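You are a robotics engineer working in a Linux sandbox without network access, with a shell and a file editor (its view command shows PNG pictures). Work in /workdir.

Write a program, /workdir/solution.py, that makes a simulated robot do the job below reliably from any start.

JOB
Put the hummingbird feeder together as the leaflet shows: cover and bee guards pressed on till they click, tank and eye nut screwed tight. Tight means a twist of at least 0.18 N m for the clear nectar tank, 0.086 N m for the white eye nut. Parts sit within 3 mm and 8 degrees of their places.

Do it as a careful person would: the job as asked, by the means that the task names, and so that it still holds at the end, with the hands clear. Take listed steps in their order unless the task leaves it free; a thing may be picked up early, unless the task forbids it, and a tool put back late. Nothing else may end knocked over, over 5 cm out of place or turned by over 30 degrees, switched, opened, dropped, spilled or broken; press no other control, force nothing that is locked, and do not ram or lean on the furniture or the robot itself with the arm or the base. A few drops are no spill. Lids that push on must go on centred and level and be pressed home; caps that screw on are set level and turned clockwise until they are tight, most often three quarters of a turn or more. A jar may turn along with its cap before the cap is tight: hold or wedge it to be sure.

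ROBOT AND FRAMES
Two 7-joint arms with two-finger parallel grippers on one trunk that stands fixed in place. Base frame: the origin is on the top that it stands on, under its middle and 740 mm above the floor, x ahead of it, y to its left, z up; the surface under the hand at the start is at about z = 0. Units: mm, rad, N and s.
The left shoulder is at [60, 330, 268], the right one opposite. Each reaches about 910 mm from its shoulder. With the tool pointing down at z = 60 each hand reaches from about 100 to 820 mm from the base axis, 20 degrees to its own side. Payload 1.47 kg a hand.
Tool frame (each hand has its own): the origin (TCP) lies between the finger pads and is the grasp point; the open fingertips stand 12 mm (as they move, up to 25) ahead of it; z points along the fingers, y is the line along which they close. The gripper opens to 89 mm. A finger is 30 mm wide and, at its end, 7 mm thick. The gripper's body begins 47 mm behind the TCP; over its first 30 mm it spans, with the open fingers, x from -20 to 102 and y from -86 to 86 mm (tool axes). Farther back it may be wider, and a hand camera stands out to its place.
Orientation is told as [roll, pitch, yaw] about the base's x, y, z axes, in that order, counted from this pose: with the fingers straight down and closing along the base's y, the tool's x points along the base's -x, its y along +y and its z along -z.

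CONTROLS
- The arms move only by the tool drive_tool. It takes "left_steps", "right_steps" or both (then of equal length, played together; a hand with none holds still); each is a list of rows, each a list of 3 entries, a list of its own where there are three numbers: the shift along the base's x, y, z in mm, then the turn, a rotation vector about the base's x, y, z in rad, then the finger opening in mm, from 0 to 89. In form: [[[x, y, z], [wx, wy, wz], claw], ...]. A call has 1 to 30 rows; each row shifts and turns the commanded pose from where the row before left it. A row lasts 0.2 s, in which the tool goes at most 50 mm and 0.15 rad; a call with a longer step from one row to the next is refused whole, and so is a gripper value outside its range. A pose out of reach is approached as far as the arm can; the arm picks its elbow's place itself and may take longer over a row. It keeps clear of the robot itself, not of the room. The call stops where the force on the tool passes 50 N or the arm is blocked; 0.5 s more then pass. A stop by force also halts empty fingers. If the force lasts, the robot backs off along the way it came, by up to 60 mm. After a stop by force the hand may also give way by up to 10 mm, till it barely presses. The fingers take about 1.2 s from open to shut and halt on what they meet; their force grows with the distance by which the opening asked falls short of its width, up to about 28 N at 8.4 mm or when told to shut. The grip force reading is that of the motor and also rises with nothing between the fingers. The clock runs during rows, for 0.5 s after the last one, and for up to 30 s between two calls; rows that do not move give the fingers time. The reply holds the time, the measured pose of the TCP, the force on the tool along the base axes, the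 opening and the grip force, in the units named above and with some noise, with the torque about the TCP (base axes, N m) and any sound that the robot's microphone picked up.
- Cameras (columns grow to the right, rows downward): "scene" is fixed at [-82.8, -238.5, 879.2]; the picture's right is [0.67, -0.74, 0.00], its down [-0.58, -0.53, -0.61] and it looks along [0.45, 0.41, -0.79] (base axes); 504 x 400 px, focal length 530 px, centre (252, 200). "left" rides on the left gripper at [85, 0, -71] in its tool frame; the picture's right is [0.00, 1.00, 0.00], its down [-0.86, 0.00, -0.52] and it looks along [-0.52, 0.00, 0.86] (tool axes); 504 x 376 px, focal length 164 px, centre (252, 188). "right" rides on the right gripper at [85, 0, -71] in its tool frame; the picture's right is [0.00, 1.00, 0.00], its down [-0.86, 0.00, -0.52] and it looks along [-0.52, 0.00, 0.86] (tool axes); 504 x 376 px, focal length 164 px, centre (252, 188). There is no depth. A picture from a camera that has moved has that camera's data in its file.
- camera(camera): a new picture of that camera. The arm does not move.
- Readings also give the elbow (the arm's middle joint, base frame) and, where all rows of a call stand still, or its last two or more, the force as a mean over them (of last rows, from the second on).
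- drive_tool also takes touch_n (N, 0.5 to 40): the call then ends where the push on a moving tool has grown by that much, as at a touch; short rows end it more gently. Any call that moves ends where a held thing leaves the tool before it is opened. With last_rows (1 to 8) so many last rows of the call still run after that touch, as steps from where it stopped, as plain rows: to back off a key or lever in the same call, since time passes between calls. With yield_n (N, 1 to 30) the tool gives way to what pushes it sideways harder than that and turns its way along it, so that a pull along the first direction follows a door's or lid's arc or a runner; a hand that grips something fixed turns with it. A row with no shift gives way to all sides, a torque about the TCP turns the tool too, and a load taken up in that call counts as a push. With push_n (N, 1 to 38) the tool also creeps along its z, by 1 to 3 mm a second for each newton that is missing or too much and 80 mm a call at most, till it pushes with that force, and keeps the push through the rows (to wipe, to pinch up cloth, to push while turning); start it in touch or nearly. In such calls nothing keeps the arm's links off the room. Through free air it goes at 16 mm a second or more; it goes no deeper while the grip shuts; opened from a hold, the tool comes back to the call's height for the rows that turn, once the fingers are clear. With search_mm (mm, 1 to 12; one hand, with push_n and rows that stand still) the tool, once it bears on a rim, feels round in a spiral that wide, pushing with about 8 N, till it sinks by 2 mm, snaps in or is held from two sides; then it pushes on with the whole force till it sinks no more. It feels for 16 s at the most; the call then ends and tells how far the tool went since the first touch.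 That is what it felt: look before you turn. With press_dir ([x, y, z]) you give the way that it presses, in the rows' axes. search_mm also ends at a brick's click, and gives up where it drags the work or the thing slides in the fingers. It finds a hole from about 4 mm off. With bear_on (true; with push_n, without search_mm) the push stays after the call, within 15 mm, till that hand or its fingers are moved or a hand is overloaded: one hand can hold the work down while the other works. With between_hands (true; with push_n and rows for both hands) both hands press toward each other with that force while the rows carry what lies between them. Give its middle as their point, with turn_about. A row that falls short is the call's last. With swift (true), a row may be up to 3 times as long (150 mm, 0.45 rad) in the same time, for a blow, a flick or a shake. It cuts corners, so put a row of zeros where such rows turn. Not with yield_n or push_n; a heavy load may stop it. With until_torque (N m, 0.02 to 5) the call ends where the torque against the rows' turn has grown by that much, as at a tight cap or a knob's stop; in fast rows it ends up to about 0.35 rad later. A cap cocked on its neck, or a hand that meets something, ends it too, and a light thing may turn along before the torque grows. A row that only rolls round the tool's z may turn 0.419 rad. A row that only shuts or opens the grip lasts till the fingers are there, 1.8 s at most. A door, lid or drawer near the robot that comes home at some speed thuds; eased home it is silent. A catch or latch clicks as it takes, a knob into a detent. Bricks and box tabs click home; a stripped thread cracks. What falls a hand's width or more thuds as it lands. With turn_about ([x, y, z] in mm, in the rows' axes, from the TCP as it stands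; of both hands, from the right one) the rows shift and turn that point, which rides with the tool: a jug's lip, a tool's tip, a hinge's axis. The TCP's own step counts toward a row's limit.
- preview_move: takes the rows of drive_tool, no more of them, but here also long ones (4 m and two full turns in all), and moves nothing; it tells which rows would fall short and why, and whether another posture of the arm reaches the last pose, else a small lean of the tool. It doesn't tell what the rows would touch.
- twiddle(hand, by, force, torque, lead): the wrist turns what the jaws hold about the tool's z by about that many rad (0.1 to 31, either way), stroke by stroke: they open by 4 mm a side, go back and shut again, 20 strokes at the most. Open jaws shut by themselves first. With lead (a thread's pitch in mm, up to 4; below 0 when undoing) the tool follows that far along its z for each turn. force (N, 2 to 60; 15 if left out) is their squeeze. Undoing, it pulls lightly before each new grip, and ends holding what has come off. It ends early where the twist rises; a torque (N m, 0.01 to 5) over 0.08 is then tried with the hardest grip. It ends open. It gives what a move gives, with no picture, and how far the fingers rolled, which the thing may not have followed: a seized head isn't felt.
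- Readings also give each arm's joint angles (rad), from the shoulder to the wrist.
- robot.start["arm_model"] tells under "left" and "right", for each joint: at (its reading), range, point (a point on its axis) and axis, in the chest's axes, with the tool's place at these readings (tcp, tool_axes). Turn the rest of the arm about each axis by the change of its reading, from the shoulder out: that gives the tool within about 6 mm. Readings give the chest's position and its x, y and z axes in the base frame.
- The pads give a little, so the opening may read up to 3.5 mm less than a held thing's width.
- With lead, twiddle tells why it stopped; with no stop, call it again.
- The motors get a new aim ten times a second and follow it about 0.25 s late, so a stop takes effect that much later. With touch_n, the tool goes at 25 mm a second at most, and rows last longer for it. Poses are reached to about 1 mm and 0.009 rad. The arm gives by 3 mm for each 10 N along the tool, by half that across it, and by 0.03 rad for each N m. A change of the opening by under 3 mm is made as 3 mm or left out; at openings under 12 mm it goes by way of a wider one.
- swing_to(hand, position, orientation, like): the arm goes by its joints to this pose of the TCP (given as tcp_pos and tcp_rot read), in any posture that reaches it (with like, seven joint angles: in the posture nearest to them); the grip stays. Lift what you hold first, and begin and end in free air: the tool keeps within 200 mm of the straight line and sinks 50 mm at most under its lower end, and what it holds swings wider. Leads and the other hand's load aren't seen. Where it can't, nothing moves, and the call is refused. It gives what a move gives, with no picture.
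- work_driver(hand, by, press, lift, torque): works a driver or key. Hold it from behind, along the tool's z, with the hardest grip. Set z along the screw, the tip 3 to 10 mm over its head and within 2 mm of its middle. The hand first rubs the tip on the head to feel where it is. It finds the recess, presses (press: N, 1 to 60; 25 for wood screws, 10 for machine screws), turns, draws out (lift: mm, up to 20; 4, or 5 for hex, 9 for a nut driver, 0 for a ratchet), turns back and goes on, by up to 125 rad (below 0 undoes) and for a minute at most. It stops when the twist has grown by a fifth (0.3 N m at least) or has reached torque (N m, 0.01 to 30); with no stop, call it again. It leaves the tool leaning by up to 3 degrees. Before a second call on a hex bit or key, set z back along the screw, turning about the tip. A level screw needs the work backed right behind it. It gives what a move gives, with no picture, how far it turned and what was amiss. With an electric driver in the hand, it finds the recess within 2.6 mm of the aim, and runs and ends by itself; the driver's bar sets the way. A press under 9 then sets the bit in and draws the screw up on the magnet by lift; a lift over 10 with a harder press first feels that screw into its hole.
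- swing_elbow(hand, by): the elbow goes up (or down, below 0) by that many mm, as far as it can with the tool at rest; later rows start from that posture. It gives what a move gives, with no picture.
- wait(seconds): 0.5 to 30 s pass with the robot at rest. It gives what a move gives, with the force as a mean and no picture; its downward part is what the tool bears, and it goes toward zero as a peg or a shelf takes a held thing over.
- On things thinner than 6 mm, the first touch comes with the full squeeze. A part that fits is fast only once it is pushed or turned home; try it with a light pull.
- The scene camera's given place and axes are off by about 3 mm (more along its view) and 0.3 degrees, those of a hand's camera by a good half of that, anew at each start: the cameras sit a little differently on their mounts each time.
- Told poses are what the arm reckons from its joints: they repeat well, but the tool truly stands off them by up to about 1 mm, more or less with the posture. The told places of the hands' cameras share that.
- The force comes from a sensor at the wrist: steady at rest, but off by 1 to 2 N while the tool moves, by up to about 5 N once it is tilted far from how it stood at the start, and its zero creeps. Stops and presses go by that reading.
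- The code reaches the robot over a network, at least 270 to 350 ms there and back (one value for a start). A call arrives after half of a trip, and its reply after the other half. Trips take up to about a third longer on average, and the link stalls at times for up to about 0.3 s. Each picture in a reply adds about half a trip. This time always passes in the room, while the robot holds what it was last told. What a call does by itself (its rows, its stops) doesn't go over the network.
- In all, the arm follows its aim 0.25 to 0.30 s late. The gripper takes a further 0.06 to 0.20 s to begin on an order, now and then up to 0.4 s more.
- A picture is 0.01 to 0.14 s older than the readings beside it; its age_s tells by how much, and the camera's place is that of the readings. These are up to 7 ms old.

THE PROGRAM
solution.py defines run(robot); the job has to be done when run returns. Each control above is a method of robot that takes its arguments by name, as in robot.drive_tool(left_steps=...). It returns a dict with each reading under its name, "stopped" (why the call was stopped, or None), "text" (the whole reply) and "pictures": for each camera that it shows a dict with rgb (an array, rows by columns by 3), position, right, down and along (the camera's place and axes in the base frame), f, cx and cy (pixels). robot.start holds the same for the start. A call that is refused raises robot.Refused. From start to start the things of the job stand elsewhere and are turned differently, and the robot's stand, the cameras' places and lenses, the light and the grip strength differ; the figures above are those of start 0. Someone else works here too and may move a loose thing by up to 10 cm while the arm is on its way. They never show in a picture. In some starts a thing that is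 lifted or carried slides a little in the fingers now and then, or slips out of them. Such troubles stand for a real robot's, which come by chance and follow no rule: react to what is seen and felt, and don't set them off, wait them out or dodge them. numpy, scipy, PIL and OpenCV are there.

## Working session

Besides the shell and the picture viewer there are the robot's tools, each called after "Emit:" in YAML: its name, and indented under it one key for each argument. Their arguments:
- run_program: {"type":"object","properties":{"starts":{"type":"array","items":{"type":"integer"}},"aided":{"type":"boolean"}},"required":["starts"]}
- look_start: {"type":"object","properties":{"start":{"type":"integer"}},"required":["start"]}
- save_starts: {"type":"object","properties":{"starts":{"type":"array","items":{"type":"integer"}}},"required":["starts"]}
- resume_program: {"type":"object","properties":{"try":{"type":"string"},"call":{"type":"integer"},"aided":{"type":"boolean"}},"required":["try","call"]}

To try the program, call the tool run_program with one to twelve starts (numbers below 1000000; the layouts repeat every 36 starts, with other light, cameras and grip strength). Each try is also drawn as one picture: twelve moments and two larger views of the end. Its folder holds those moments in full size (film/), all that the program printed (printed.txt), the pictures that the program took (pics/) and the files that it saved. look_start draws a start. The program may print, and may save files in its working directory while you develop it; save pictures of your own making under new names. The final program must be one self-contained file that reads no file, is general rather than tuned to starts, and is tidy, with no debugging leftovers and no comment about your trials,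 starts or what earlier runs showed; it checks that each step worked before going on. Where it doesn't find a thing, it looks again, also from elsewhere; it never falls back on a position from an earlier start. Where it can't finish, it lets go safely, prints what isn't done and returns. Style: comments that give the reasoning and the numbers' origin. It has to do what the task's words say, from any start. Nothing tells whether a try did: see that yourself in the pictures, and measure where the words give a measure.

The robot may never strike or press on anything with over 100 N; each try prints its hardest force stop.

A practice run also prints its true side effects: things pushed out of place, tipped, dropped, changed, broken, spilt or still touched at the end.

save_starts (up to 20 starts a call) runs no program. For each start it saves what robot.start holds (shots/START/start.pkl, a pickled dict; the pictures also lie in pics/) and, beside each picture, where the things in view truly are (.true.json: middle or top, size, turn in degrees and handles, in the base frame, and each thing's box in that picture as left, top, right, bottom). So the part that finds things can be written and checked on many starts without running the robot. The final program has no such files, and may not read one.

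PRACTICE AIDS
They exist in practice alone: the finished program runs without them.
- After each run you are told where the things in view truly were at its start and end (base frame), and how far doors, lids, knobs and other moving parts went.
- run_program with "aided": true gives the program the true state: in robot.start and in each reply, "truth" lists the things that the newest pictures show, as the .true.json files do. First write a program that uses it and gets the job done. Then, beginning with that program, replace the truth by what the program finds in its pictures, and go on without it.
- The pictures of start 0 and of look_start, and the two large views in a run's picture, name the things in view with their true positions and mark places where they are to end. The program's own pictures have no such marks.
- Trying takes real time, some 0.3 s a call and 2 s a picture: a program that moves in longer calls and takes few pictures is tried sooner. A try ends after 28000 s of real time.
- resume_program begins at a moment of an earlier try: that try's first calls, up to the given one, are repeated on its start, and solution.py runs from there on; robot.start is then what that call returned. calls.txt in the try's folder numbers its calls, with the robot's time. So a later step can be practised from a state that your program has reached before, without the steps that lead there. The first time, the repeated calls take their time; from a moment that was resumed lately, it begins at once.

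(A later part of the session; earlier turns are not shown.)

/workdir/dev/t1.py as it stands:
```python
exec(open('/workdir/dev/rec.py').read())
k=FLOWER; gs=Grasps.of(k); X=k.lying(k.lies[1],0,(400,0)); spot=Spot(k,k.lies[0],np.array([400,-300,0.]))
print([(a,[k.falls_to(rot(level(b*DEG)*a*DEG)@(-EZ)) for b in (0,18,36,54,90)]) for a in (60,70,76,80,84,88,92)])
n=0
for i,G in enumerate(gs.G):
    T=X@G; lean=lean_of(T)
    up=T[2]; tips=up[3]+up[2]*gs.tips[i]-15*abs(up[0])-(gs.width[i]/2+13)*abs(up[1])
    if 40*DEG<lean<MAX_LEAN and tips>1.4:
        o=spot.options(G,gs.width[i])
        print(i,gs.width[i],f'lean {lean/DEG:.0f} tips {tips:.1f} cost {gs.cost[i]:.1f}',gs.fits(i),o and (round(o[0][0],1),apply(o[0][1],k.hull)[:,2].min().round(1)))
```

```bash
cd /workdir; python3 dev/t1.py | grep True | head -4; cut -c1-170 /tmp/sim/4_0/notes.txt | head -30; grep -n -B3 -A3 "EVENT" /tmp/sim/2_0/notes.txt | cut -c1-170 | head -30;  awk '$1>=443 && $1<=458' /tmp/sim/2_0/log.txt | cut -c1-190
```

```text
3985 16.2 lean 52 tips 5.0 cost 2.4 True (np.float64(3.2), np.float64(13.0))
4020 16.2 lean 45 tips 5.0 cost 2.4 True []
4435 16.2 lean 45 tips 5.0 cost 2.4 True []
4470 16.2 lean 52 tips 5.0 cost 2.4 True []
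#45 2s survey [] bas0:0.90 per0:0.90 flo0:0.90 per0:0.90 flo0:0.90 per0:0.90 flo0:0.90 per0:0.90 flo0:0.90 hat0:0.90 moa0:0.90 cov0:0.90 gua0:0.90 gua0:0.90 gua0:0.90 gua
#45 2s ===== cover try 1
#45 6s plan cover [209. 486.   0.] yaw 110.0 tilt 0.0 left Spot cost 1.08 w 42.0 lean 15>15 to [360. 480.   0.]
#53 6s inspect cover True [209. 486.   0.] yaw 110.0 tilt 0.0  20
#53 6s plan cover [209. 486.   0.] yaw 110.0 tilt 0.0 left Spot cost 0.88 w 42.0 lean 15>15 to [360. 480.   0.]
#68 7s ===== cover try 2
#68 7s plan cover [360. 480.   0.] yaw -105.0 tilt 0.0 left Spot cost 0.35 w 42.0 lean 0>0 to [360. 480.   0.]
#73 8s inspect cover True [360.  479.9   0. ] yaw 75.0 tilt 0.0  20
#73 8s plan cover [360.  479.9   0. ] yaw 75.0 tilt 0.0 left Spot cost 0.34 w 42.0 lean 0>0 to [360. 480.   0.]
#90 8s ===== cover try 3
#90 9s plan cover [360. 480.   0.] yaw 75.0 tilt 0.0 left Spot cost 0.35 w 42.0 lean 0>0 to [360. 480.   0.]
#95 9s inspect cover True [360.1 480.    0. ] yaw 75.0 tilt 0.0  20
#95 9s plan cover [360.1 480.    0. ] yaw 75.0 tilt 0.0 left Spot cost 0.34 w 42.0 lean 0>0 to [360. 480.   0.]
#112 9s ===== cover try 4
#112 10s plan cover [360.1 480.    0. ] yaw 75.0 tilt 0.0 left Spot cost 0.35 w 42.0 lean 0>0 to [360. 480.   0.]
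#117 10s inspect cover True [360. 480.   0.] yaw 75.0 tilt 0.0  20
#117 10s plan cover [360. 480.   0.] yaw 75.0 tilt 0.0 left Spot cost 0.34 w 42.0 lean 0>0 to [360. 480.   0.]
#134 10s ===== cover try 5
#134 11s plan cover [360. 480.   0.] yaw 75.0 tilt 0.0 left Spot cost 0.35 w 42.0 lean 0>0 to [360. 480.   0.]
#139 11s inspect cover True [360. 480.   0.] yaw 75.0 tilt 0.0  20
#139 11s plan cover [360. 480.   0.] yaw 75.0 tilt 0.0 left Spot cost 0.34 w 42.0 lean 0>0 to [360. 480.   0.]
#156 11s ===== cover try 6
#156 12s plan cover [360. 480.   0.] yaw 75.0 tilt 0.0 left Spot cost 0.35 w 42.0 lean 0>0 to [360. 480.   0.]
#161 12s inspect cover True [360.1 480.    0. ] yaw 75.0 tilt 0.0  20
#161 12s plan cover [360.1 480.    0. ] yaw 75.0 tilt 0.0 left Spot cost 0.34 w 42.0 lean 0>0 to [360. 480.   0.]
#178 13s ===== cover try 7
#178 13s plan cover [360. 480.   0.] yaw 75.0 tilt 0.0 left Spot cost 0.35 w 42.0 lean 0>0 to [360. 480.   0.]
#183 13s inspect cover True [360. 480.   0.] yaw 75.0 tilt 0.0  20
#183 13s plan cover [360. 480.   0.] yaw 75.0 tilt 0.0 left Spot cost 0.35 w 42.0 lean 0>0 to [360. 480.   0.]
#205 14s ===== cover try 8
88-#425 33s plan tank [ 270.4 -238.6   26.9] yaw 56.7 tilt 90.0 left Spot cost 1.72 w 54.0 lean 37>52 to [480.   0.   0.]
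89-#442 34s ===== tank try 2
90-#442 34s plan tank [479.9  -0.1  -0. ] yaw -30.0 tilt 0.0 left Seat cost 1.12 w 54.0 lean 0>0 to [477. 253.  28.]
91:#448 35s EVENT SHORT 449 would fall short row 12 joint
92:#450 35s EVENT SHORT 451 would fall short row 1 joint
93-#451 35s TROUBLE the left hand did not arrive (out of reach)
94-#451 35s ===== tank try 3
95-#451 36s plan tank [479.9  -0.1  -0. ] yaw -30.0 tilt 0.0 left Seat cost 1.12 w 54.0 lean 0>0 to [477. 253.  28.]
96:#456 37s EVENT SHORT 457 would fall short row 5 joint
97:#457 37s EVENT swing 457
98-#463 37s inspect tank True [479.9  -0.1   0. ] yaw -30.0 tilt 0.0  19
99-#463 37s plan tank [479.9  -0.1   0. ] yaw -30.0 tilt 0.0 left Seat cost 1.12 w 54.0 lean 0>0 to [477. 253.  28.]
100-#477 38s touch tank [0.04 0.05 0.  ]
443 pre l ['would fall short row 2 joint']
444 pre l ['would fall short row 4 joint']
445 pre l ['would fall short row 4 joint']
446 pre l ['would fall short row 2 joint']
447 pre l ['would fall short row 2 joint']
448 pre l 
449 dri l 17  p [463.6, 9.2, 225.0] r [-0.06  0.38  2.45] F [0, 0, 0] Tz 0 op 66.0 sw 0 q7 -3.054 ['']
450 dri l 3  p [463.6, 9.2, 225.0] r [-0.06  0.38  2.45] F [0, 0, 0] Tz 0 op 89.0 sw 0 q7 -3.054 ['']
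451 dri l 5  p [463.6, 9.2, 225.0] r [-0.06  0.38  2.45] F [0, 0, 0] Tz 0 op 89.0 sw 0 q7 -3.054 ['']
452 swi l 0 {'by': 400} p [463.6, 9.2, 225.0] r [-0.06  0.38  2.45] F [0, 0, 0] Tz 0 op 89.0 sw 0 q7 -3.054 ['']
453 pre l ['would fall short row 3 joint']
454 pre l ['would fall short row 3 joint']
455 pre l ['would fall short row 1 joint']
456 pre l ['would fall short row 1 joint']
457 dri l 5  p [463.6, 9.2, 425.7] r [-0.06  0.38  2.45] F [0, 0, 0] Tz 0 op 89.0 sw -12 q7 -3.054 ['']
458 swi l 0 {'position': [439.9, 329.9, 440.0], 'like': [4.440892098500626e-14, -0.2619701262197906, -3.5083047578154947e-14, 1.6995655228313735, -9.222239867851829e-15, 1.7039972569782098, 
```

```bash
cd /workdir && ls && wc -l src/*.py && cat mk.sh && cat src/10_geom.py src/20_parts.py
```

```text
__pycache__
dev
mk.sh
mont.py
pics
runs
shots
solution.py
src
src_c5
start0
v
   194 src/10_geom.py
   193 src/20_parts.py
   222 src/30_robot.py
   368 src/40_vision.py
   258 src/45_scene.py
   101 src/50_rig.py
   424 src/60_plan.py
   158 src/70_move.py
   195 src/75_look.py
   632 src/80_job.py
  2745 total
#!/bin/sh
# [DROP=n] ./mk.sh [runs/NNN_startS/state_CALL.pkl]
cd /workdir && (cat src/[1-8]*.py dev/log.py; if [ -n "$DROP" ]; then echo "NDROP=$DROP"; cat dev/drop.py; fi; if [ -n "$1" ]; then echo "RESUME='/workdir/$1'"; else echo "RESUME=None"; fi; cat dev/r1.py) > solution.py && python3 -m py_compile solution.py
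import copy
import itertools
import math
import re

import cv2
import numpy as np
from scipy.spatial import ConvexHull
from scipy.spatial.transform import Rotation

# ======================================================================================
# Geometry. A pose is a 4 x 4 matrix; lengths are in mm and angles in rad.
# ======================================================================================

PI = math.pi
DEG = PI / 180
EX, EY, EZ = np.eye(3)
DOWN = np.diag([-1.0, 1.0, -1.0])       # the tool's axes at roll = pitch = yaw = 0


def norm(v):
    return float(np.linalg.norm(v))


def unit(v):
    v = np.asarray(v, float)
    return v / max(norm(v), 1e-12)


def rot(w):
    """The matrix of the rotation vector w (Rodrigues' formula)."""
    x, y, z = (float(c) for c in w)
    a = math.sqrt(x * x + y * y + z * z)
    if a < 1e-12:
        return np.eye(3)
    k = np.array([[0, -z, y], [z, 0, -x], [-y, x, 0]]) / a
    return np.eye(3) + math.sin(a) * k + (1 - math.cos(a)) * k @ k


def rotvec(R):
    return Rotation.from_matrix(R[:3, :3]).as_rotvec()


def pose(p=(0, 0, 0), R=None):
    T = np.eye(4)
    T[:3, 3] = p
    if R is not None:
        T[:3, :3] = R
    return T


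def spin(axis, angle):
    return pose(R=rot(np.asarray(axis, float) * angle))


def inv(T):
    return pose(-T[:3, :3].T @ T[:3, 3], T[:3, :3].T)


def apply(T, points):
    return np.asarray(points, float) @ T[:3, :3].T + T[:3, 3]


def shifted(T, by):
    return pose(T[:3, 3] + by, T[:3, :3])


def turned(T, w, about):
    """T turned by the rotation vector w about a point."""
    R = rot(w)
    return pose(about + R @ (T[:3, 3] - about), R @ T[:3, :3])


def angle_between(a, b):
    return math.acos(max(-1.0, min(1.0, float(np.dot(unit(a), unit(b))))))


def align(a, b):
    """The shortest rotation vector that takes direction a to direction b."""
    axis = np.cross(a, b)
    if norm(axis) < 1e-9:
        axis = np.cross(a, EY if abs(unit(a)[1]) < 0.9 else EX)
    return unit(axis) * angle_between(a, b)


def wrap(a):
    return (a + PI) % (2 * PI) - PI


def heading(v):
    return math.atan2(v[1], v[0])


def level(a):
    """The level unit vector with heading a."""
    return np.array([math.cos(a), math.sin(a), 0.0])


def upright(X, z):
    """Pose X set level at height z."""
    return pose((X[0, 3], X[1, 3], z), rot(EZ * heading(X[:3, 0])))


def down(yaw):
    return rot(EZ * yaw) @ DOWN


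# Every solid is a closed loft: an array (rings, corners, 3), each ring joined to the next.

def lathe(profile, corners):
    """The solid swept about z by a counter-clockwise outline of (radius, z) points."""
    a = np.arange(corners) * 2 * PI / corners
    grow = 1 + (PI / corners) ** 2 / 3      # makes the polygon's mean radius the true one
    return np.array([np.c_[max(r, 0.01) * grow * np.cos(a), max(r, 0.01) * grow * np.sin(a),
                           np.full(corners, z)] for r, z in profile])


def prism(outline, z0, z1):
    """The solid over a convex counter-clockwise outline of (x, y) points."""
    outline = np.asarray(outline, float)
    core = outline.mean(0) + 1e-3 * (outline - outline.mean(0))
    return np.array([np.c_[ring, np.full(len(ring), z)]
                     for ring, z in ((core, z0), (outline, z0), (outline, z1), (core, z1))])


def rectangle(x0, x1, y0, y1):
    return np.array([(x1, y0), (x1, y1), (x0, y1), (x0, y0)], float)


def box(x0, x1, y0, y1, z0, z1):
    return prism(rectangle(x0, x1, y0, y1), z0, z1)


def square_lathe(profile):
    """As lathe, with a square section; the profile holds (half width, z)."""
    return np.array([np.c_[rectangle(-1, 1, -1, 1) * max(r, 0.01), np.full(4, z)]
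                     for r, z in profile])


class Mesh:
    """The four-cornered faces of some solids, and the edges between them."""

    def __init__(self, solids):
        quads, ends, sides = [], [], []
        for s in solids:
            ahead, beside = np.roll(s, -1, 0), np.roll(s, -1, 1)
            index = sum(map(len, quads)) + np.arange(s[..., 0].size).reshape(s.shape[:2])
            quads.append(np.stack([s, beside, np.roll(ahead, -1, 1), ahead], 2).reshape(-1, 4, 3))
            # Each edge runs counter-clockwise round the first of its two faces.
            ends += [np.stack(e, 2).reshape(-1, 2, 3) for e in ((s, beside), (ahead, s))]
            sides += [np.stack([index, np.roll(index, 1, k)], 2).reshape(-1, 2) for k in (0, 1)]
        self.quads, ends, sides = (np.concatenate(x) for x in (quads, ends, sides))
        q = self.quads
        cross = np.cross(q[:, 2] - q[:, 0], q[:, 3] - q[:, 1])
        self.areas = np.linalg.norm(cross, axis=1) / 2
        self.normals = cross / np.maximum(2 * self.areas, 1e-12)[:, None]
        # The hair-thin rings that close a solid at its axis are no edges.
        width = np.linalg.norm(q[:, 1] - q[:, 0], axis=1) + np.linalg.norm(q[:, 2] - q[:, 3], axis=1)
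        self.real = width > 0.3
        keep = self.real[sides].all(1)
        self.ends, self.sides = ends[keep], sides[keep]
        self.sharp = (self.normals[self.sides[:, 0]] * self.normals[self.sides[:, 1]]).sum(1) < 0.5
        self.corners = np.unique(q.reshape(-1, 3).round(2), axis=0)

    def cloud(self, spacing):
        """Points all over the surface, about that far apart."""
        out = []
        for q in self.quads[self.real]:
            nu = 1 + math.ceil(max(norm(q[1] - q[0]), norm(q[2] - q[3])) / spacing)
            nv = 1 + math.ceil(max(norm(q[3] - q[0]), norm(q[2] - q[1])) / spacing)
            u, v = np.linspace(0, 1, nu)[:, None, None], np.linspace(0, 1, nv)[None, :, None]
            out.append(((q[0] * (1 - u) + q[1] * u) * (1 - v)
                        + (q[3] * (1 - u) + q[2] * u) * v).reshape(-1, 3))
        out = np.concatenate(out)
        return out[np.unique(np.round(out / spacing), axis=0, return_index=True)[1]]

    def depth(self, eye, rays):
        """For each ray from the eye, the multiple of it that meets the mesh first (inf: none)."""
        q = self.quads - eye
        reach = (self.normals * q[:, 0]).sum(1)
        front = (reach < 0) & self.real
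        q, reach = q[front], reach[front]
        if not len(q) or not len(rays):
            return np.full(len(rays), np.inf)
        walls = np.cross(q, np.roll(q, -1, 1)).astype(np.float32)
        r32 = rays.astype(np.float32)
        inside = r32 @ walls[:, 0].T <= 0
        for k in (1, 2, 3):
            inside &= r32 @ walls[:, k].T <= 0
        i, j = np.nonzero(inside)
        t = reach[j] / np.minimum((rays[i] * self.normals[front][j]).sum(1), -1e-9)
        out = np.full(len(rays), np.inf)
        np.minimum.at(out, i, t)
        return out


# ======================================================================================
# The parts. Their dimensions come from fitting these shapes to close-up pictures.
# A part's z axis points up as it sits in the finished feeder.
# ======================================================================================

class Kind:
    """One kind of thing: its shape, how it can lie and where it can be gripped.

    fold: the order of its symmetry about z (0: round). lies: for each way it can lie, the
    direction in it that then points down; the first is the one it is best fitted from. grips:
    (middle, closing axis, width, how far the face reaches beyond its middle, cost), without their
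    symmetric twins. creases: whether its inner edges are crisp enough to be measured. glare: the
    width of a shiny floor in it, which mirrors the room instead of showing its colour.
    """

    def __init__(self, name, colour, solids, fold, weight_at, lies, grips=(), count=1,
                 creases=True, glare=0.0):
        self.name, self.colour, self.fold, self.count = name, colour, fold, count
        self.solids, self.mesh, self.creases, self.glare = solids, Mesh(solids), creases, glare
        self.weight_at = np.array(weight_at, float)
        corners = self.mesh.corners
        self.hull = corners[ConvexHull(corners).vertices]
        self.middle = (corners.min(0) + corners.max(0)) / 2
        if fold != 1:
            self.middle[:2] = 0
        self.radius = float(np.linalg.norm(corners - self.middle, axis=1).max())
        self.cell = self.radius / (12 if self.radius < 40 else 22)      # of its outline templates
        self.fine = self.mesh.cloud(0.7 * self.cell)
        self.cloud = self.mesh.cloud(max(2.0, self.radius / 22))        # for collision checks
        self.lies = [unit(d) for d in lies]
        self.grips, self.falls = grips, {}
        self.box = np.c_[corners.min(0), corners.max(0)].reshape(1, 6)

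    def settle(self, d):
        """Set down with direction d lowest, it topples till its weight can sink no further."""
        d, step = unit(d), 0.04
        arms = self.hull - self.weight_at
        ring = np.arange(36) * PI / 18
        while step > 1e-3:
            u = unit(np.cross(d, EY if abs(d[1]) < 0.9 else EX))
            near = d * math.cos(step) + math.sin(step) * (np.outer(np.cos(ring), u)
                                                          + np.outer(np.sin(ring), np.cross(d, u)))
            heights = (arms @ near.T).max(0)
            if heights.min() < (arms @ d).max() - 1e-3:
                d = near[heights.argmin()]
            else:
                step /= 2
        return d

    def falls_to(self, d):
        """The index of the way of lying that it topples into from there (None: another)."""
        key = tuple(np.round(d, 2))
        if key not in self.falls:
            lie, off = self.lie_of(self.lying(self.settle(d), 0, (0, 0)))
            self.falls[key] = lie if off < 10 * DEG else None
        return self.falls[key]

    def lying(self, d, yaw, xy):
        """Its pose on the table with direction d pointing down and its middle over xy."""
        R = rot(EZ * yaw) @ rot(align(d, -EZ))
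        return pose(np.r_[np.asarray(xy)[:2] - (R @ self.middle)[:2], (self.hull @ d).max()], R)

    def spins(self, steps):
        """The turns about its own z that leave it looking the same."""
        n = self.fold or steps
        return [spin(EZ, 2 * PI * k / n) for k in range(n)]

    def turn_between(self, X, Y):
        """The angle by which two of its poses differ to the eye."""
        if self.fold == 0:
            return angle_between(X[:3, 2], Y[:3, 2])
        return min(norm(rotvec(inv(X) @ Y @ S)) for S in self.spins(1))

    def lie_of(self, X):
        """The index of the way of lying nearest to pose X, and the angle to it."""
        d = -X[2, :3]
        if self.fold == 0:
            errors = [abs(angle_between(d, EZ) - angle_between(e, EZ)) for e in self.lies]
        else:
            errors = [min(angle_between(d, S[:3, :3] @ e) for S in self.spins(1))
                      for e in self.lies]
        return int(np.argmin(errors)), min(errors)


def fourfold(*solids):
    return [apply(spin(EZ, k * PI / 2), s) for k in range(4) for s in solids]


def holed(outer, inner, z0, z1):
    return np.array([np.c_[ring, np.full(len(ring), z)]
                     for ring, z in ((inner, z0), (outer, z0), (outer, z1), (inner, z1))])


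def petal():
    a = np.arange(12) * PI / 6
    return prism(np.c_[11.8 + 5.4 * np.cos(a), 6.1 * np.sin(a)], 7.8, 10.4)


def holder_block():
    ring = np.array([level(PI / 4 + k * PI / 8)[:2] for k in range(16)])
    return holed(34 * ring / np.abs(ring).max(1)[:, None], 17 * ring, 0, 22)


DECK, COLLAR_TOP, TUBE_TOP = 12.0, 30.0, 31.0       # heights on the cover
TUBE_AT, SOCKET_AT = 46.0, 75.0                     # radii on the cover
COVER_SEAT = 16.0                                   # the cover's height once it has clicked
TANK_TOP, STEM_TOP = 122.0, 170.0                   # heights on the tank, from its mouth
UPRIGHT, UPTURNED, ON_SIDE = (0, 0, -1), (0, 0, 1), (1, 0, 0)

BASIN = Kind("basin", "red",
             [lathe([(0, 0), (59, 0), (61.4, 24), (59.2, 24), (56.8, 2.5), (0, 2.5)], 48)],
             0, (0, 0, 7), [UPRIGHT], [((0, 60, 20), EY, 4.0, 0, 0)])
COVER = Kind("cover", "red",
             [lathe([(0, 0), (65.6, 0), (65.6, DECK), (21, DECK), (21, COLLAR_TOP),
                     (17.1, COLLAR_TOP), (17.1, DECK), (0, DECK)], 48)]
             + fourfold(holed(rectangle(62, 83, -8, 8),
                              rectangle(SOCKET_AT - 3.6, SOCKET_AT + 3.6, -3.6, 3.6), 0, DECK + 0.1),
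                        lathe([(0, 9), (4.2, 9), (4.2, 28.5), (1.7, TUBE_TOP), (0, TUBE_TOP)], 12)
                        + TUBE_AT * EX),
             4, (0, 0, 11), [UPRIGHT], [((0, 0, 24), level(k * PI / 8), 42.0, 0, 0) for k in range(4)])
# The cover clicked onto the basin, in the cover's frame.
BOWL = Kind("covered basin", "red", COVER.solids + [BASIN.solids[0] - COVER_SEAT * EZ],
            4, (0, 0, 0), [UPRIGHT], COVER.grips)
PERCH = Kind("perch", "green",
             [box(-6.3, 6.3, -6.3, 6.3, 0, 13.6),
              square_lathe([(0, -11.6), (2.4, -11.6), (3.2, -10.8), (3.2, 1), (0, 1)]),
              box(5, 33, -2.45, 2.45, 0.3, 4.2),
              apply(pose((33, 0, 2.4), rot(EX * PI / 2)),
                    lathe([(0, -20), (2.6, -20), (2.6, 20), (0, 20)], 12))],
             1, (8.4, 0, 4),
             [(0.355, 0, -0.935), (0.3, 0, 0.954), (-0.35, 0.937, 0), (-0.35, -0.937, 0),
              (-0.32, 0.885, -0.34), (-0.32, -0.885, -0.34)],
             [((0, 0, 7.5), EY, 13.0, 3, 0), ((0, 0, 10), EX, 13.0, 2, 0.6),
              ((33, 14, 2.4), EX, 5.2, 0, 1.0), ((33, -14, 2.4), EX, 5.2, 0, 1.0)],
             count=4, creases=False)
# Five petals: one pad bears on a petal's tip, the other on the two petals opposite.
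FLOWER = Kind("flower", "white",
              [lathe([(4.7, 0), (8.1, 0), (8.1, 11.2), (4.7, 11.2)], 20)]
              + [apply(spin(EZ, k * 2 * PI / 5), petal()) for k in range(5)],
              5, (0, 0, 7.0), [UPRIGHT, UPTURNED],
              [((1, 0, 9), EX, 32.4, 0, 0), ((0, 0, 2), EX, 16.2, 1, 0.5),
               ((1, -3, 9), level(18 * DEG), 33.4, 0, 1.5)], count=4)
GUARD = Kind("bee guard", "yellow",
             [lathe([(0, 0), (7.9, 0), (7.9, 10.7), (6.3, 10.8), (5.3, 13.5), (1.5, 15.6),
                     (0, 15.6)], 20)],
             0, (0, 0, 6), [UPRIGHT, ON_SIDE], [((0, 0, 7), EY, 16.0, 1, 0), ((0, 0, 10), EY, 16.0, 1, 1.0)],
             count=4, creases=False)
TANK = Kind("tank", "white",
            [lathe([(0, 0), (15.8, 0), (15.8, 21.6), (26.8, 35.5), (26.8, 110), (25.2, 116),
                    (20.8, 120.4), (14.8, TANK_TOP), (4, TANK_TOP), (4, STEM_TOP - 1.5),
                    (2.5, STEM_TOP), (0, STEM_TOP)], 32)],
            0, (0, 0, 70), [UPRIGHT, ON_SIDE],
            [((0, 0, z), EY, 54.0, 0, abs(z - 70) / 100) for z in (70, 90, 108)], creases=False)
HAT = Kind("rain hat", "red",
           [lathe([(4.1, 14), (12, 14), (59, 0), (61.8, 0), (61.8, 2), (12, 17.1), (12, 30),
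                   (4.1, 30)], 48)],
           0, (0, 0, 10), [UPRIGHT], [((0, 0, 27), EY, 24.0, 0, 0)])
MOAT = Kind("ant moat", "green",
            [lathe([(4.25, 0), (20, 0), (23, 20), (21.2, 20), (18.5, 2.5), (8, 2.5), (8, 22),
                    (4.25, 22)], 32)],
            0, (0, 0, 8), [UPRIGHT, UPTURNED, (0.99, 0, -0.15)], [((0, 0, 18), EY, 46.0, 0, 0), ((0, 0, 6), EY, 43.0, 0, 1.0)],
            glare=14.0)
NUT = Kind("eye nut", "white",
           [lathe([(3.9, 0), (11.1, 0), (11.1, 14.3), (8.7, 16.3), (0, 16.3), (0, 10), (3.9, 10)], 24),
            apply(pose((0, 0, 28), rot(EX * PI / 2)),
                  lathe([(6.9, -4.1), (14.7, -4.1), (14.7, 4.1), (6.9, 4.1)], 24))],
           2, (0, 0, 17), [UPRIGHT, (0, 0.974, 0.225), (0.992, 0, -0.128)],
           [((0, 0, 36), EY, 8.2, 0, 0), ((0, 0, 28), EX, 29.4, 0.5, 0.3), ((0, 0, 7), EX, 22.2, 2, 0)])
PARTS = [BASIN, COVER, PERCH, FLOWER, GUARD, TANK, HAT, MOAT, NUT]

# The wooden holders and the leaflet are only in the way.
BLOCK = Kind("wooden block", "wood", [holder_block()], 4, (0, 0, 10), [UPRIGHT])
BAR = Kind("wooden bar", "wood", [box(-135, 135, -20, 20, 0, 18)], 2, (0, 0, 9), [UPRIGHT])
KINDS = PARTS + [BLOCK, BAR]
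# An A3 sheet leaning back by 30 degrees; x points from its foot to its back.
LEAFLET_FACE = pose((0, 0, 4), rot(EY * 30 * DEG))
LEAFLET = Kind("leaflet", "paper", [apply(LEAFLET_FACE, box(0, 3, -210, 210, 0, 298))],
               1, (75, 0, 130), [], creases=False)


class Thing:
    """One thing on the table. seat: its pose on the cover, once it has been fitted."""

    def __init__(self, kind, X):
        self.kind, self.X, self.seat = kind, X, None
        self.rating, self.range = 0.0, np.inf
        self.moved = False      # whether the robot has put it where it lies

    @property
    def middle(self):
        return apply(self.X, self.kind.middle)
```

```bash
cd /workdir && cat src/60_plan.py
```

```text
# ======================================================================================
# Planning: what is in the way, how to get past it and how to take hold of a part
# ======================================================================================

FAR = 40.0          # gaps wider than this are not worked out
ROOMY = np.array([14.0, 20.0])      # the gaps that the hand and the arm keep on their way
RAILING = 240.0     # the railing and its posts stand about 260 mm behind the leaflet's foot
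# The leaflet stands like a tent; this is its front and back.
TENT = Kind("leaflet", "paper", LEAFLET.solids + [box(150, 215, -210, 210, 0, 262)], 1, (0, 0, 0), [])


class Room:
    """All that one arm, its hand and its load have to keep clear of. fixed: the rest of the robot."""

    def __init__(self, arm, fixed, things, leaflet):
        self.arm, self.fixed, self.leaflet = arm, fixed, leaflet
        self.things = list(things) + [Thing(FOOT, pose(arm.shoulder * (1, side, 0))) for side in (1, -1)]
        if leaflet is not None:
            self.things.append(Thing(TENT, leaflet))
        self.middles = np.array([t.middle for t in self.things]).reshape(-1, 3)
        self.radii = np.array([t.kind.radius for t in self.things])

    def behind(self, points):
        """How far the points are from the railing."""
        return np.inf if self.leaflet is None else RAILING - apply(inv(self.leaflet), points)[..., 0]

    def gap(self, X, boxes):
        """The distance between boxes at pose X and the things or the railing."""
        to_local = inv(X)
        gap = min(FAR, np.min(self.behind(apply(X, box_corners(boxes)))))
        near = box_distances(boxes, apply(to_local, self.middles)) < self.radii + FAR
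        for k in np.nonzero(near.any(0))[0]:
            thing = self.things[k]
            cloud = apply(to_local @ thing.X, thing.kind.cloud)
            # The leaflet is measured less well than the parts, and its points lie farther apart.
            gap = min(gap, box_distances(boxes[near[:, k]], cloud).min() - 10 * (thing.kind is TENT))
        return float(gap)

    def hand_gap(self, T, opening, shut_to=None):
        """As gap, for the hand. Its body is known less exactly than its fingers, by 4 mm."""
        boxes = hand_boxes(opening, shut_to)
        boxes[-len(HAND_BOXES):] += (-4, 4) * 3
        return self.gap(T, boxes) if lowest(T, boxes) > 0.5 else -np.inf

    def arm_gap(self, T, opening, load=None):
        """The narrowest gap that the arm leaves to the robot and the room when its tool is at T.
        The elbow may stand a little otherwise than planned, so things are given 15 mm more."""
        q = self.arm.posture(T)
        if q is None:
            return -np.inf
        balls = self.arm.balls(q)
        links = balls[(LINK_OF >= 2) & (LINK_OF < 5)][2:]       # the first two sit on the shoulder
        gaps = [(links[:, 2] - links[:, 3]).min() - 15, (self.behind(links[:, :3]) - links[:, 3]).min(),
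                ball_gaps(balls, balls)[CAN_MEET].min(),
                ball_gaps(balls[(LINK_OF >= 2) & (LINK_OF <= 5)], self.fixed).min()]
        for k in np.nonzero((ball_gaps(links, np.c_[self.middles, self.radii]) < FAR + 15).any(0))[0]:
            cloud = apply(self.things[k].X, self.things[k].kind.cloud)
            gaps.append(ball_gaps(links, np.c_[cloud, np.zeros(len(cloud))]).min() - 15)
        # The robot keeps its fingers 8 mm farther off. Low on a foot's front, FOOT is more exact.
        body = np.r_[self.fixed, balls[LINK_OF <= 2]]
        body = body[(body[:, 2] > 100) | (body[:, 0] < 20)]
        shapes = [(T, finger_boxes(opening), 8)] + ([] if load is None else [(T @ inv(load.G), load.kind.box, 0)])
        for X, boxes, more in shapes:
            gaps.append((box_distances(boxes, apply(inv(X), body[:, :3])) - body[:, 3]).min() - more)
        return float(min(gaps))

    def gaps(self, T, opening, load=None):
        """The gaps of the hand, with what it holds, and of the arm."""
        gap = self.hand_gap(T, opening)
        if load is not None:
            X = T @ inv(load.G)
            gap = min(gap, self.gap(X, load.kind.box), apply(X, load.kind.hull)[:, 2].min() + 2)
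        return np.clip((gap, self.arm_gap(T, opening, load)), -10, FAR)

    def allows(self, T, opening, load=None):
        return bool((self.gaps(T, opening, load) >= ROOMY).all())


def span(a, b):
    """About how far any point of the hand goes between two polar poses (see Arm.polar)."""
    d = b - a
    return norm(d[:3] * ((a[1] + b[1]) / 2, 1, 1)) + 120 * abs(d[0] + d[3]) + 200 * norm(d[4:])


class Router:
    """Finds free ways from the tool pose start (in posture q) to goal, as lists of polar poses.
    A straight line between those is an arc about the shoulder, so it neither crosses the arm's
    foot nor winds up the last joint."""

    def __init__(self, room, start, q, goal, opening, load):
        self.room, self.arm, self.hand = room, room.arm, (opening, load)
        self.ends = [self.arm.polar(T, q if planned is None else planned)
                     for T, planned in ((T, self.arm.posture(T)) for T in (start, goal))]
        self.at_ends = [room.gaps(T, opening, load) for T in (start, goal)]
        self.wanted = ROOMY

    def reach(self, a, b):
        """The last free pose on the line from a to b. The way's ends may lie close to things;
        from there on the gaps have to widen by 1 mm in 20."""
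        length, done, step = span(a, b), 0.0, 8.0
        while done < length:
            v = a + (b - a) * min(1.0, (done + step) / length)
            least = np.min([self.wanted] + [gaps - 2 + 0.05 * span(v, end)
                                            for gaps, end in zip(self.at_ends, self.ends)], 0)
            gaps = self.room.gaps(self.arm.pose_at(*v), *self.hand)
            if (gaps < least).any():
                return a + (b - a) * done / length
            done, step = done + step, max(gaps.min(), 8.0)
        return b

    def free(self, *way):
        return all(self.reach(a, b) is b for a, b in zip(way, way[1:]))

    def climb(self, end, z):
        """The way from one end to height z: straight up, or first back along the fingers."""
        T = self.arm.pose_at(*end)
        for by in (0, 70, 150):
            via = self.arm.polar(backed(T, by))
            via[3] = end[3] + wrap(via[3] - end[3])
            way = [end, via, np.r_[via[:2], max(z, via[2]), via[3:]]]
            if self.free(*way):
                return way
        return None

    def plain_ways(self):
        """Straight if it is near, else up, over and down, the lowest first."""
        a, b = self.ends
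        if norm((b - a)[:3] * (a[1], 1, 1)) < 130 and self.free(a, b):
            yield [a, b]
        for z in max(a[2], b[2]) + np.array([0, 30, 70, 120, 180, 260]):
            first = self.climb(a, z)
            last = first and self.climb(b, z)
            if last and self.free(first[-1], last[-1]):
                yield first + last[::-1]

    def any_way(self, random):
        """Grows a tree of free lines from each end, toward random poses, till the two meet."""
        azimuths = sorted(end[0] for end in self.ends)
        low = np.array([azimuths[0] - 0.7, 150, 50, -2.5, -0.5, -0.5])
        high = np.array([azimuths[1] + 0.7, 650, 480, 2.5, 0.5, 0.5])
        trees = [[[end]] for end in self.ends]      # each branch is the whole way from its root

        def grow(tree, aim, loose):
            branch = min(tree, key=lambda way: span(way[-1], aim))
            aim = np.where(loose, aim, branch[-1]) if not loose.all() else aim
            tip = self.reach(branch[-1], aim)
            if tip is aim or span(branch[-1], tip) > 15:
                tree.append(branch + [tip])
                return tip
            return None

        for k in range(500):
            tip = grow(trees[k % 2], random.uniform(low, high), random.random(6) < 0.6)
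            if tip is not None and grow(trees[1 - k % 2], tip, np.ones(6, bool)) is tip:
                way, short = trees[0][-1] + trees[1][-1][-2::-1], [0]
                while short[-1] < len(way) - 1:     # leave out the corners that aren't needed
                    at = short[-1]
                    short.append(next((n for n in range(len(way) - 1, at + 1, -1)
                                       if self.free(way[at], way[n])), at + 1))
                return [way[n] for n in short]
        return None

    def ways(self):
        """The ways to try, each as a list of legs and each leg as a list of tool poses."""
        def found():
            yield from itertools.islice(self.plain_ways(), 3)
            for seed, more in enumerate((0, 12, 25)):
                self.wanted = ROOMY + (0, more)
                way = self.any_way(np.random.default_rng(seed))
                if way is None:
                    return
                yield way

        for way in found():
            legs = [np.linspace(a, b, 1 + math.ceil(span(a, b) / 45))[1:]
                    for a, b in zip(way, way[1:]) if span(a, b) > 0.01]
            yield [[self.arm.pose_at(*v) for v in leg] for leg in legs or [way[-1:]]]


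def lowest(T, boxes):
    return float((box_corners(boxes) @ T[2, :3]).min() + T[2, 3])


def backed(T, by):
    """The tool's pose T drawn back along its fingers."""
    return shifted(T, -by * T[:3, 2])


def open_for(width):
    """The opening that leaves 6 mm on each side of a part."""
    return min(89.0, width + 12)


class Grasps:
    """All ways to hold one kind of part: each grip, from each side in steps of 7.5 degrees, at
    several places on the pads. G is the tool's pose in the part's frame."""

    made = {}

    @classmethod
    def of(cls, kind):
        if kind not in cls.made:
            cls.made[kind] = cls(kind)
        return cls.made[kind]

    def __init__(self, kind):
        self.kind, self.checked = kind, {}
        rows = []
        ways = itertools.product(kind.grips, (1, -1), np.arange(48) * PI / 24)
        for (middle, axis, width, reach, cost), sign, angle in ways:
            y = sign * unit(axis)
            z = rot(y * angle) @ (-EZ if abs(y[2]) < 0.5 else EX)
            R = np.c_[np.cross(y, z), y, z]
            # The pad covers the grip by 4 mm at least; its middle, back from the tip, holds best.
            edge = 11 + reach
            for across, depth in itertools.product((0, -5, 5, -9, 9, -edge, edge),
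                                                   (4 - reach, 5, 7, 10, 15)):
                G = pose(np.array(middle) - R @ (across, 0, tip_z(width) - depth), R)
                rows.append((G, width, cost + (across / 12) ** 2 + 0.12 * max(0, 10 - depth)
                             + 0.004 * depth))
        self.G, self.width, self.cost = (np.array(x) for x in zip(*rows))
        self.tips = np.array([tip_z(w) for w in self.width])

    def fits(self, k):
        if k not in self.checked:
            self.checked[k] = clasps(self.kind, self.G[k], self.width[k])
        return self.checked[k]


def clasps(kind, G, width):
    """Whether nothing but the pads' faces touches the part when the hand holds it at G."""
    gaps = box_distances(hand_boxes(open_for(width), width + 3), apply(inv(G), kind.cloud)).min(1)
    return gaps.min() > 0.6


def lean_of(T):
    """The angle between the fingers and straight down."""
    return np.arccos(np.clip(-T[..., 2, 2], -1, 1))


LIFT = 22.0             # takes the tank out of its block
MAX_LEAN = 58 * DEG     # beyond it the wrist comes down to the table


class Seat:
    """A place in the feeder. entry: the height over it at which the part comes free.
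    lean: how far the hand may lean there. screwed: the part is turned about the tool's axis."""

    def __init__(self, kind, X, entry, lean=25 * DEG, screwed=False, twins=True):
        self.X, self.entry, self.lean, self.screwed = X, entry, lean, screwed
        self.poses = [X @ S for S in (kind.spins(24) if twins else [np.eye(4)])]

    def bound(self, grasps):
        """For each grasp, the least that it can cost here."""
        lean = lean_of(grasps.G)
        usable = lean < self.lean
        if self.screwed:
            usable = (lean < DEG) & (np.linalg.norm(grasps.G[:, :2, 3], axis=1) < 0.1)
        return np.where(usable, (lean / (20 * DEG)) ** 2, np.inf)

    def options(self, G, width):
        """(Cost beyond the bound, the part's pose) for a hand that holds the part at G."""
        return [(0.0, X) for X in self.poses]


class Spot:
    """A place on the table, where the part is to lie with direction d pointing down."""

    entry, screwed = 12.0, False

    def __init__(self, kind, d, xy):
        self.kind, self.xy = kind, xy
        self.lie = kind.lie_of(kind.lying(d, 0, xy))[0]
        self.downs = np.array([S[:3, :3] @ d for S in kind.spins(24)])

    def lean(self, G):
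        """How far a hand that holds the part at G has to lean for it to lie so."""
        return math.acos(min(1.0, (self.downs @ G[:3, 2]).max()))

    def bound(self, grasps):
        lean = np.arccos(np.clip((grasps.G[:, :3, 2] @ self.downs.T).max(1), -1, 1))
        return (np.minimum(lean, MAX_LEAN) / (50 * DEG)) ** 2 + np.maximum(lean - MAX_LEAN, 0) * 2

    def options(self, G, width):
        """Where the hand can't turn a small part all the way, it lets go where the part will
        topple the rest, and a little over the table if the fingers would reach it first."""
        kind, small = self.kind, self.kind.radius < 35
        lie = self.downs[(self.downs @ G[:3, 2]).argmax()]
        lean, axis = angle_between(lie, G[:3, 2]), unit(np.cross(lie, G[:3, 2]))
        boxes, least = hand_boxes(open_for(width), width), max(0.0, lean - MAX_LEAN)
        best = (np.inf, None, None)
        for short in np.arange(least, min(lean, 75 * DEG) + 1e-6, 6 * DEG):
            d, beyond = (rot(axis * a) @ lie for a in (short, short + 12 * DEG))
            if short > 0 and not (small and kind.falls_to(beyond) == self.lie):
                break
            drop = max(0.0, 2.0 - lowest(kind.lying(d, 0, self.xy) @ G, boxes))
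            cost = 2 * (short - least) + 0.25 * drop
            if drop <= (15 if small else 0) and cost < best[0]:
                best = (cost, d, drop)
        cost, d, drop = best
        return [] if d is None else [(cost, shifted(kind.lying(d, k * PI / 12, self.xy), drop * EZ))
                                     for k in range(24)]


class Plan:
    """With which hand and grasp a part is taken (tool poses: pick, lifted) and where it is let go."""

    def __init__(self, cost, hand, G, width, poses, rest, goal):
        self.cost, self.hand, self.G, self.width = cost, hand, G, width
        (self.pick, self.lifted), self.rest, self.goal = poses, rest, goal


class Planner:
    """Searches the grasps of one part with one hand, from the most promising on.
    least: the narrowest gap that the fingers may leave to other things."""

    def __init__(self, room, hand, kind, least=1.0):
        self.room, self.hand, self.kind, self.arm, self.least = room, hand, kind, room.arm, least
        self.reached, self.checks = {}, 0

    def arm_cost(self, poses):
        """The cost of the postures for poses, kept for others within a few mm and degrees."""
        key = np.round(np.array(poses)[:, :3, 1:] * (15, 15, 1 / 25)).astype(int).tobytes()
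        if key not in self.reached:
            cost = 0.0
            for T in poses:
                q = self.arm.posture(T)
                if q is None:
                    cost = np.inf
                    break
                # Near a joint's end, stretched, or with a straight wrist, it moves less surely.
                cost = max(cost, 0.1 * (q[6] / 2.9) ** 2 + 0.8 * (q[6] / 2.9) ** 10
                           + 4 * max(0, q[3] - 2.9) + 2 * max(0, 1.1 - q[3])
                           + 2 * abs(q[4]) * max(0, 0.5 - abs(q[5])))
            self.reached[key] = cost
        return self.reached[key]

    def hand_cost(self, poses, width):
        """The cost of narrow gaps at these poses."""
        self.checks += 1
        cost = 0.0
        for T in poses:
            gap = self.room.hand_gap(T, open_for(width), width)
            arm_gap = self.room.arm_gap(T, open_for(width)) if gap >= self.least else 0
            if arm_gap < 3:
                return np.inf
            cost = max(cost, 0.12 * (4 - gap), 0.07 * (25 - arm_gap))
        return cost

    def pick_cost(self, T, width):
        """The cost of the gaps when a part is taken at T, and the pose to which it is lifted:
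        straight up, or back along the fingers where something overhangs them."""
        cost = self.hand_cost([T], width)
        for more, lifted in ((0, shifted(T, LIFT * EZ)), (0.3, backed(T, LIFT / math.cos(lean_of(T))))):
            more += self.hand_cost([lifted], width) if cost < np.inf else np.inf
            if more < np.inf:
                return max(cost, more), lifted
        return np.inf, None

    def best_rest(self, goal, G, width, below=np.inf, like=None):
        """The cheapest pose in which to leave the part at the goal: (cost, pose). It costs a
        little to differ from the pose like."""
        ranked = []
        for k, (cost, X) in enumerate(goal.options(G, width)):
            T = X @ G
            cost += self.arm_cost([T, shifted(T, (goal.entry + 45) * EZ)])
            if like is not None:
                cost += 0.5 * norm(rotvec(inv(like) @ X)) + 0.01 * norm((X - like)[:3, 3])
            if goal.screwed:        # wound up for a long first stroke
                cost += 0.3 * abs(self.arm.polar(T)[3] - 2.2)
            elif isinstance(goal, Spot) and self.kind.fold == 1:
                # Left crosswise, it can be taken again with the hand either way round.
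                cost += 0.3 * abs(math.cos(self.arm.polar(T)[3]))
            ranked.append((cost, k, X))
        best = (below, None)
        for cost, _, X in sorted(ranked):
            if cost >= best[0]:
                break
            cost += self.hand_cost([X @ G, shifted(X @ G, goal.entry * EZ)], width)
            if cost < best[0]:
                best = (cost, X)
        return best if best[1] is not None else (np.inf, None)

    def plan(self, X, goals, barred=()):
        """The cheapest plan from pose X to one of the goals (all of one type), or None.
        barred: tool poses at which the part is not to be taken again."""
        grasps, best = Grasps.of(self.kind), None
        picks = np.array([X @ S for S in self.kind.spins(24)])[:, None] @ grasps.G
        up = picks[..., 2, :]
        tips = (up[..., 3] + up[..., 2] * grasps.tips - 15 * np.abs(up[..., 0])
                - (grasps.width / 2 + 13) * np.abs(up[..., 1]))
        lean = lean_of(picks)
        bounds = np.where((lean < MAX_LEAN) & (tips > 1.4),
                          (lean / (50 * DEG)) ** 2 + 0.15 * np.maximum(0, 2.5 - tips), np.inf)
        fixed = grasps.cost + goals[0].bound(grasps)
        total = fixed + bounds.min(0)
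        for k in np.argsort(total):
            below = np.inf if best is None else best.cost - 0.03
            if total[k] >= below or self.checks > (6000 if best is None else 800):
                break
            if not grasps.fits(k):
                continue
            G, width = grasps.G[k], grasps.width[k]
            ranked = sorted((bounds[v, k] + self.arm_cost([T, backed(T, 70)]), v)
                            for v, T in enumerate(picks[:, k]) if bounds[v, k] < np.inf)
            if fixed[k] + ranked[0][0] >= below:
                continue
            cost, pick = below - fixed[k], None
            for least, v in ranked:
                T = picks[v, k]
                if least < cost and all(norm(rotvec(inv(B) @ T)) > 0.3 or norm((B - T)[:3, 3]) > 20 for B in barred):
                    more, lifted = self.pick_cost(T, width)
                    if least + more < cost:
                        cost, pick = least + more, (T, lifted)
            if pick is None:
                continue
            for goal in goals:
                below = np.inf if best is None else best.cost
                more, rest = self.best_rest(goal, G, width, below - fixed[k] - cost)
                if rest is not None:
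                    best = Plan(fixed[k] + cost + more, self.hand, G, width, pick, rest, goal)
        return best
```

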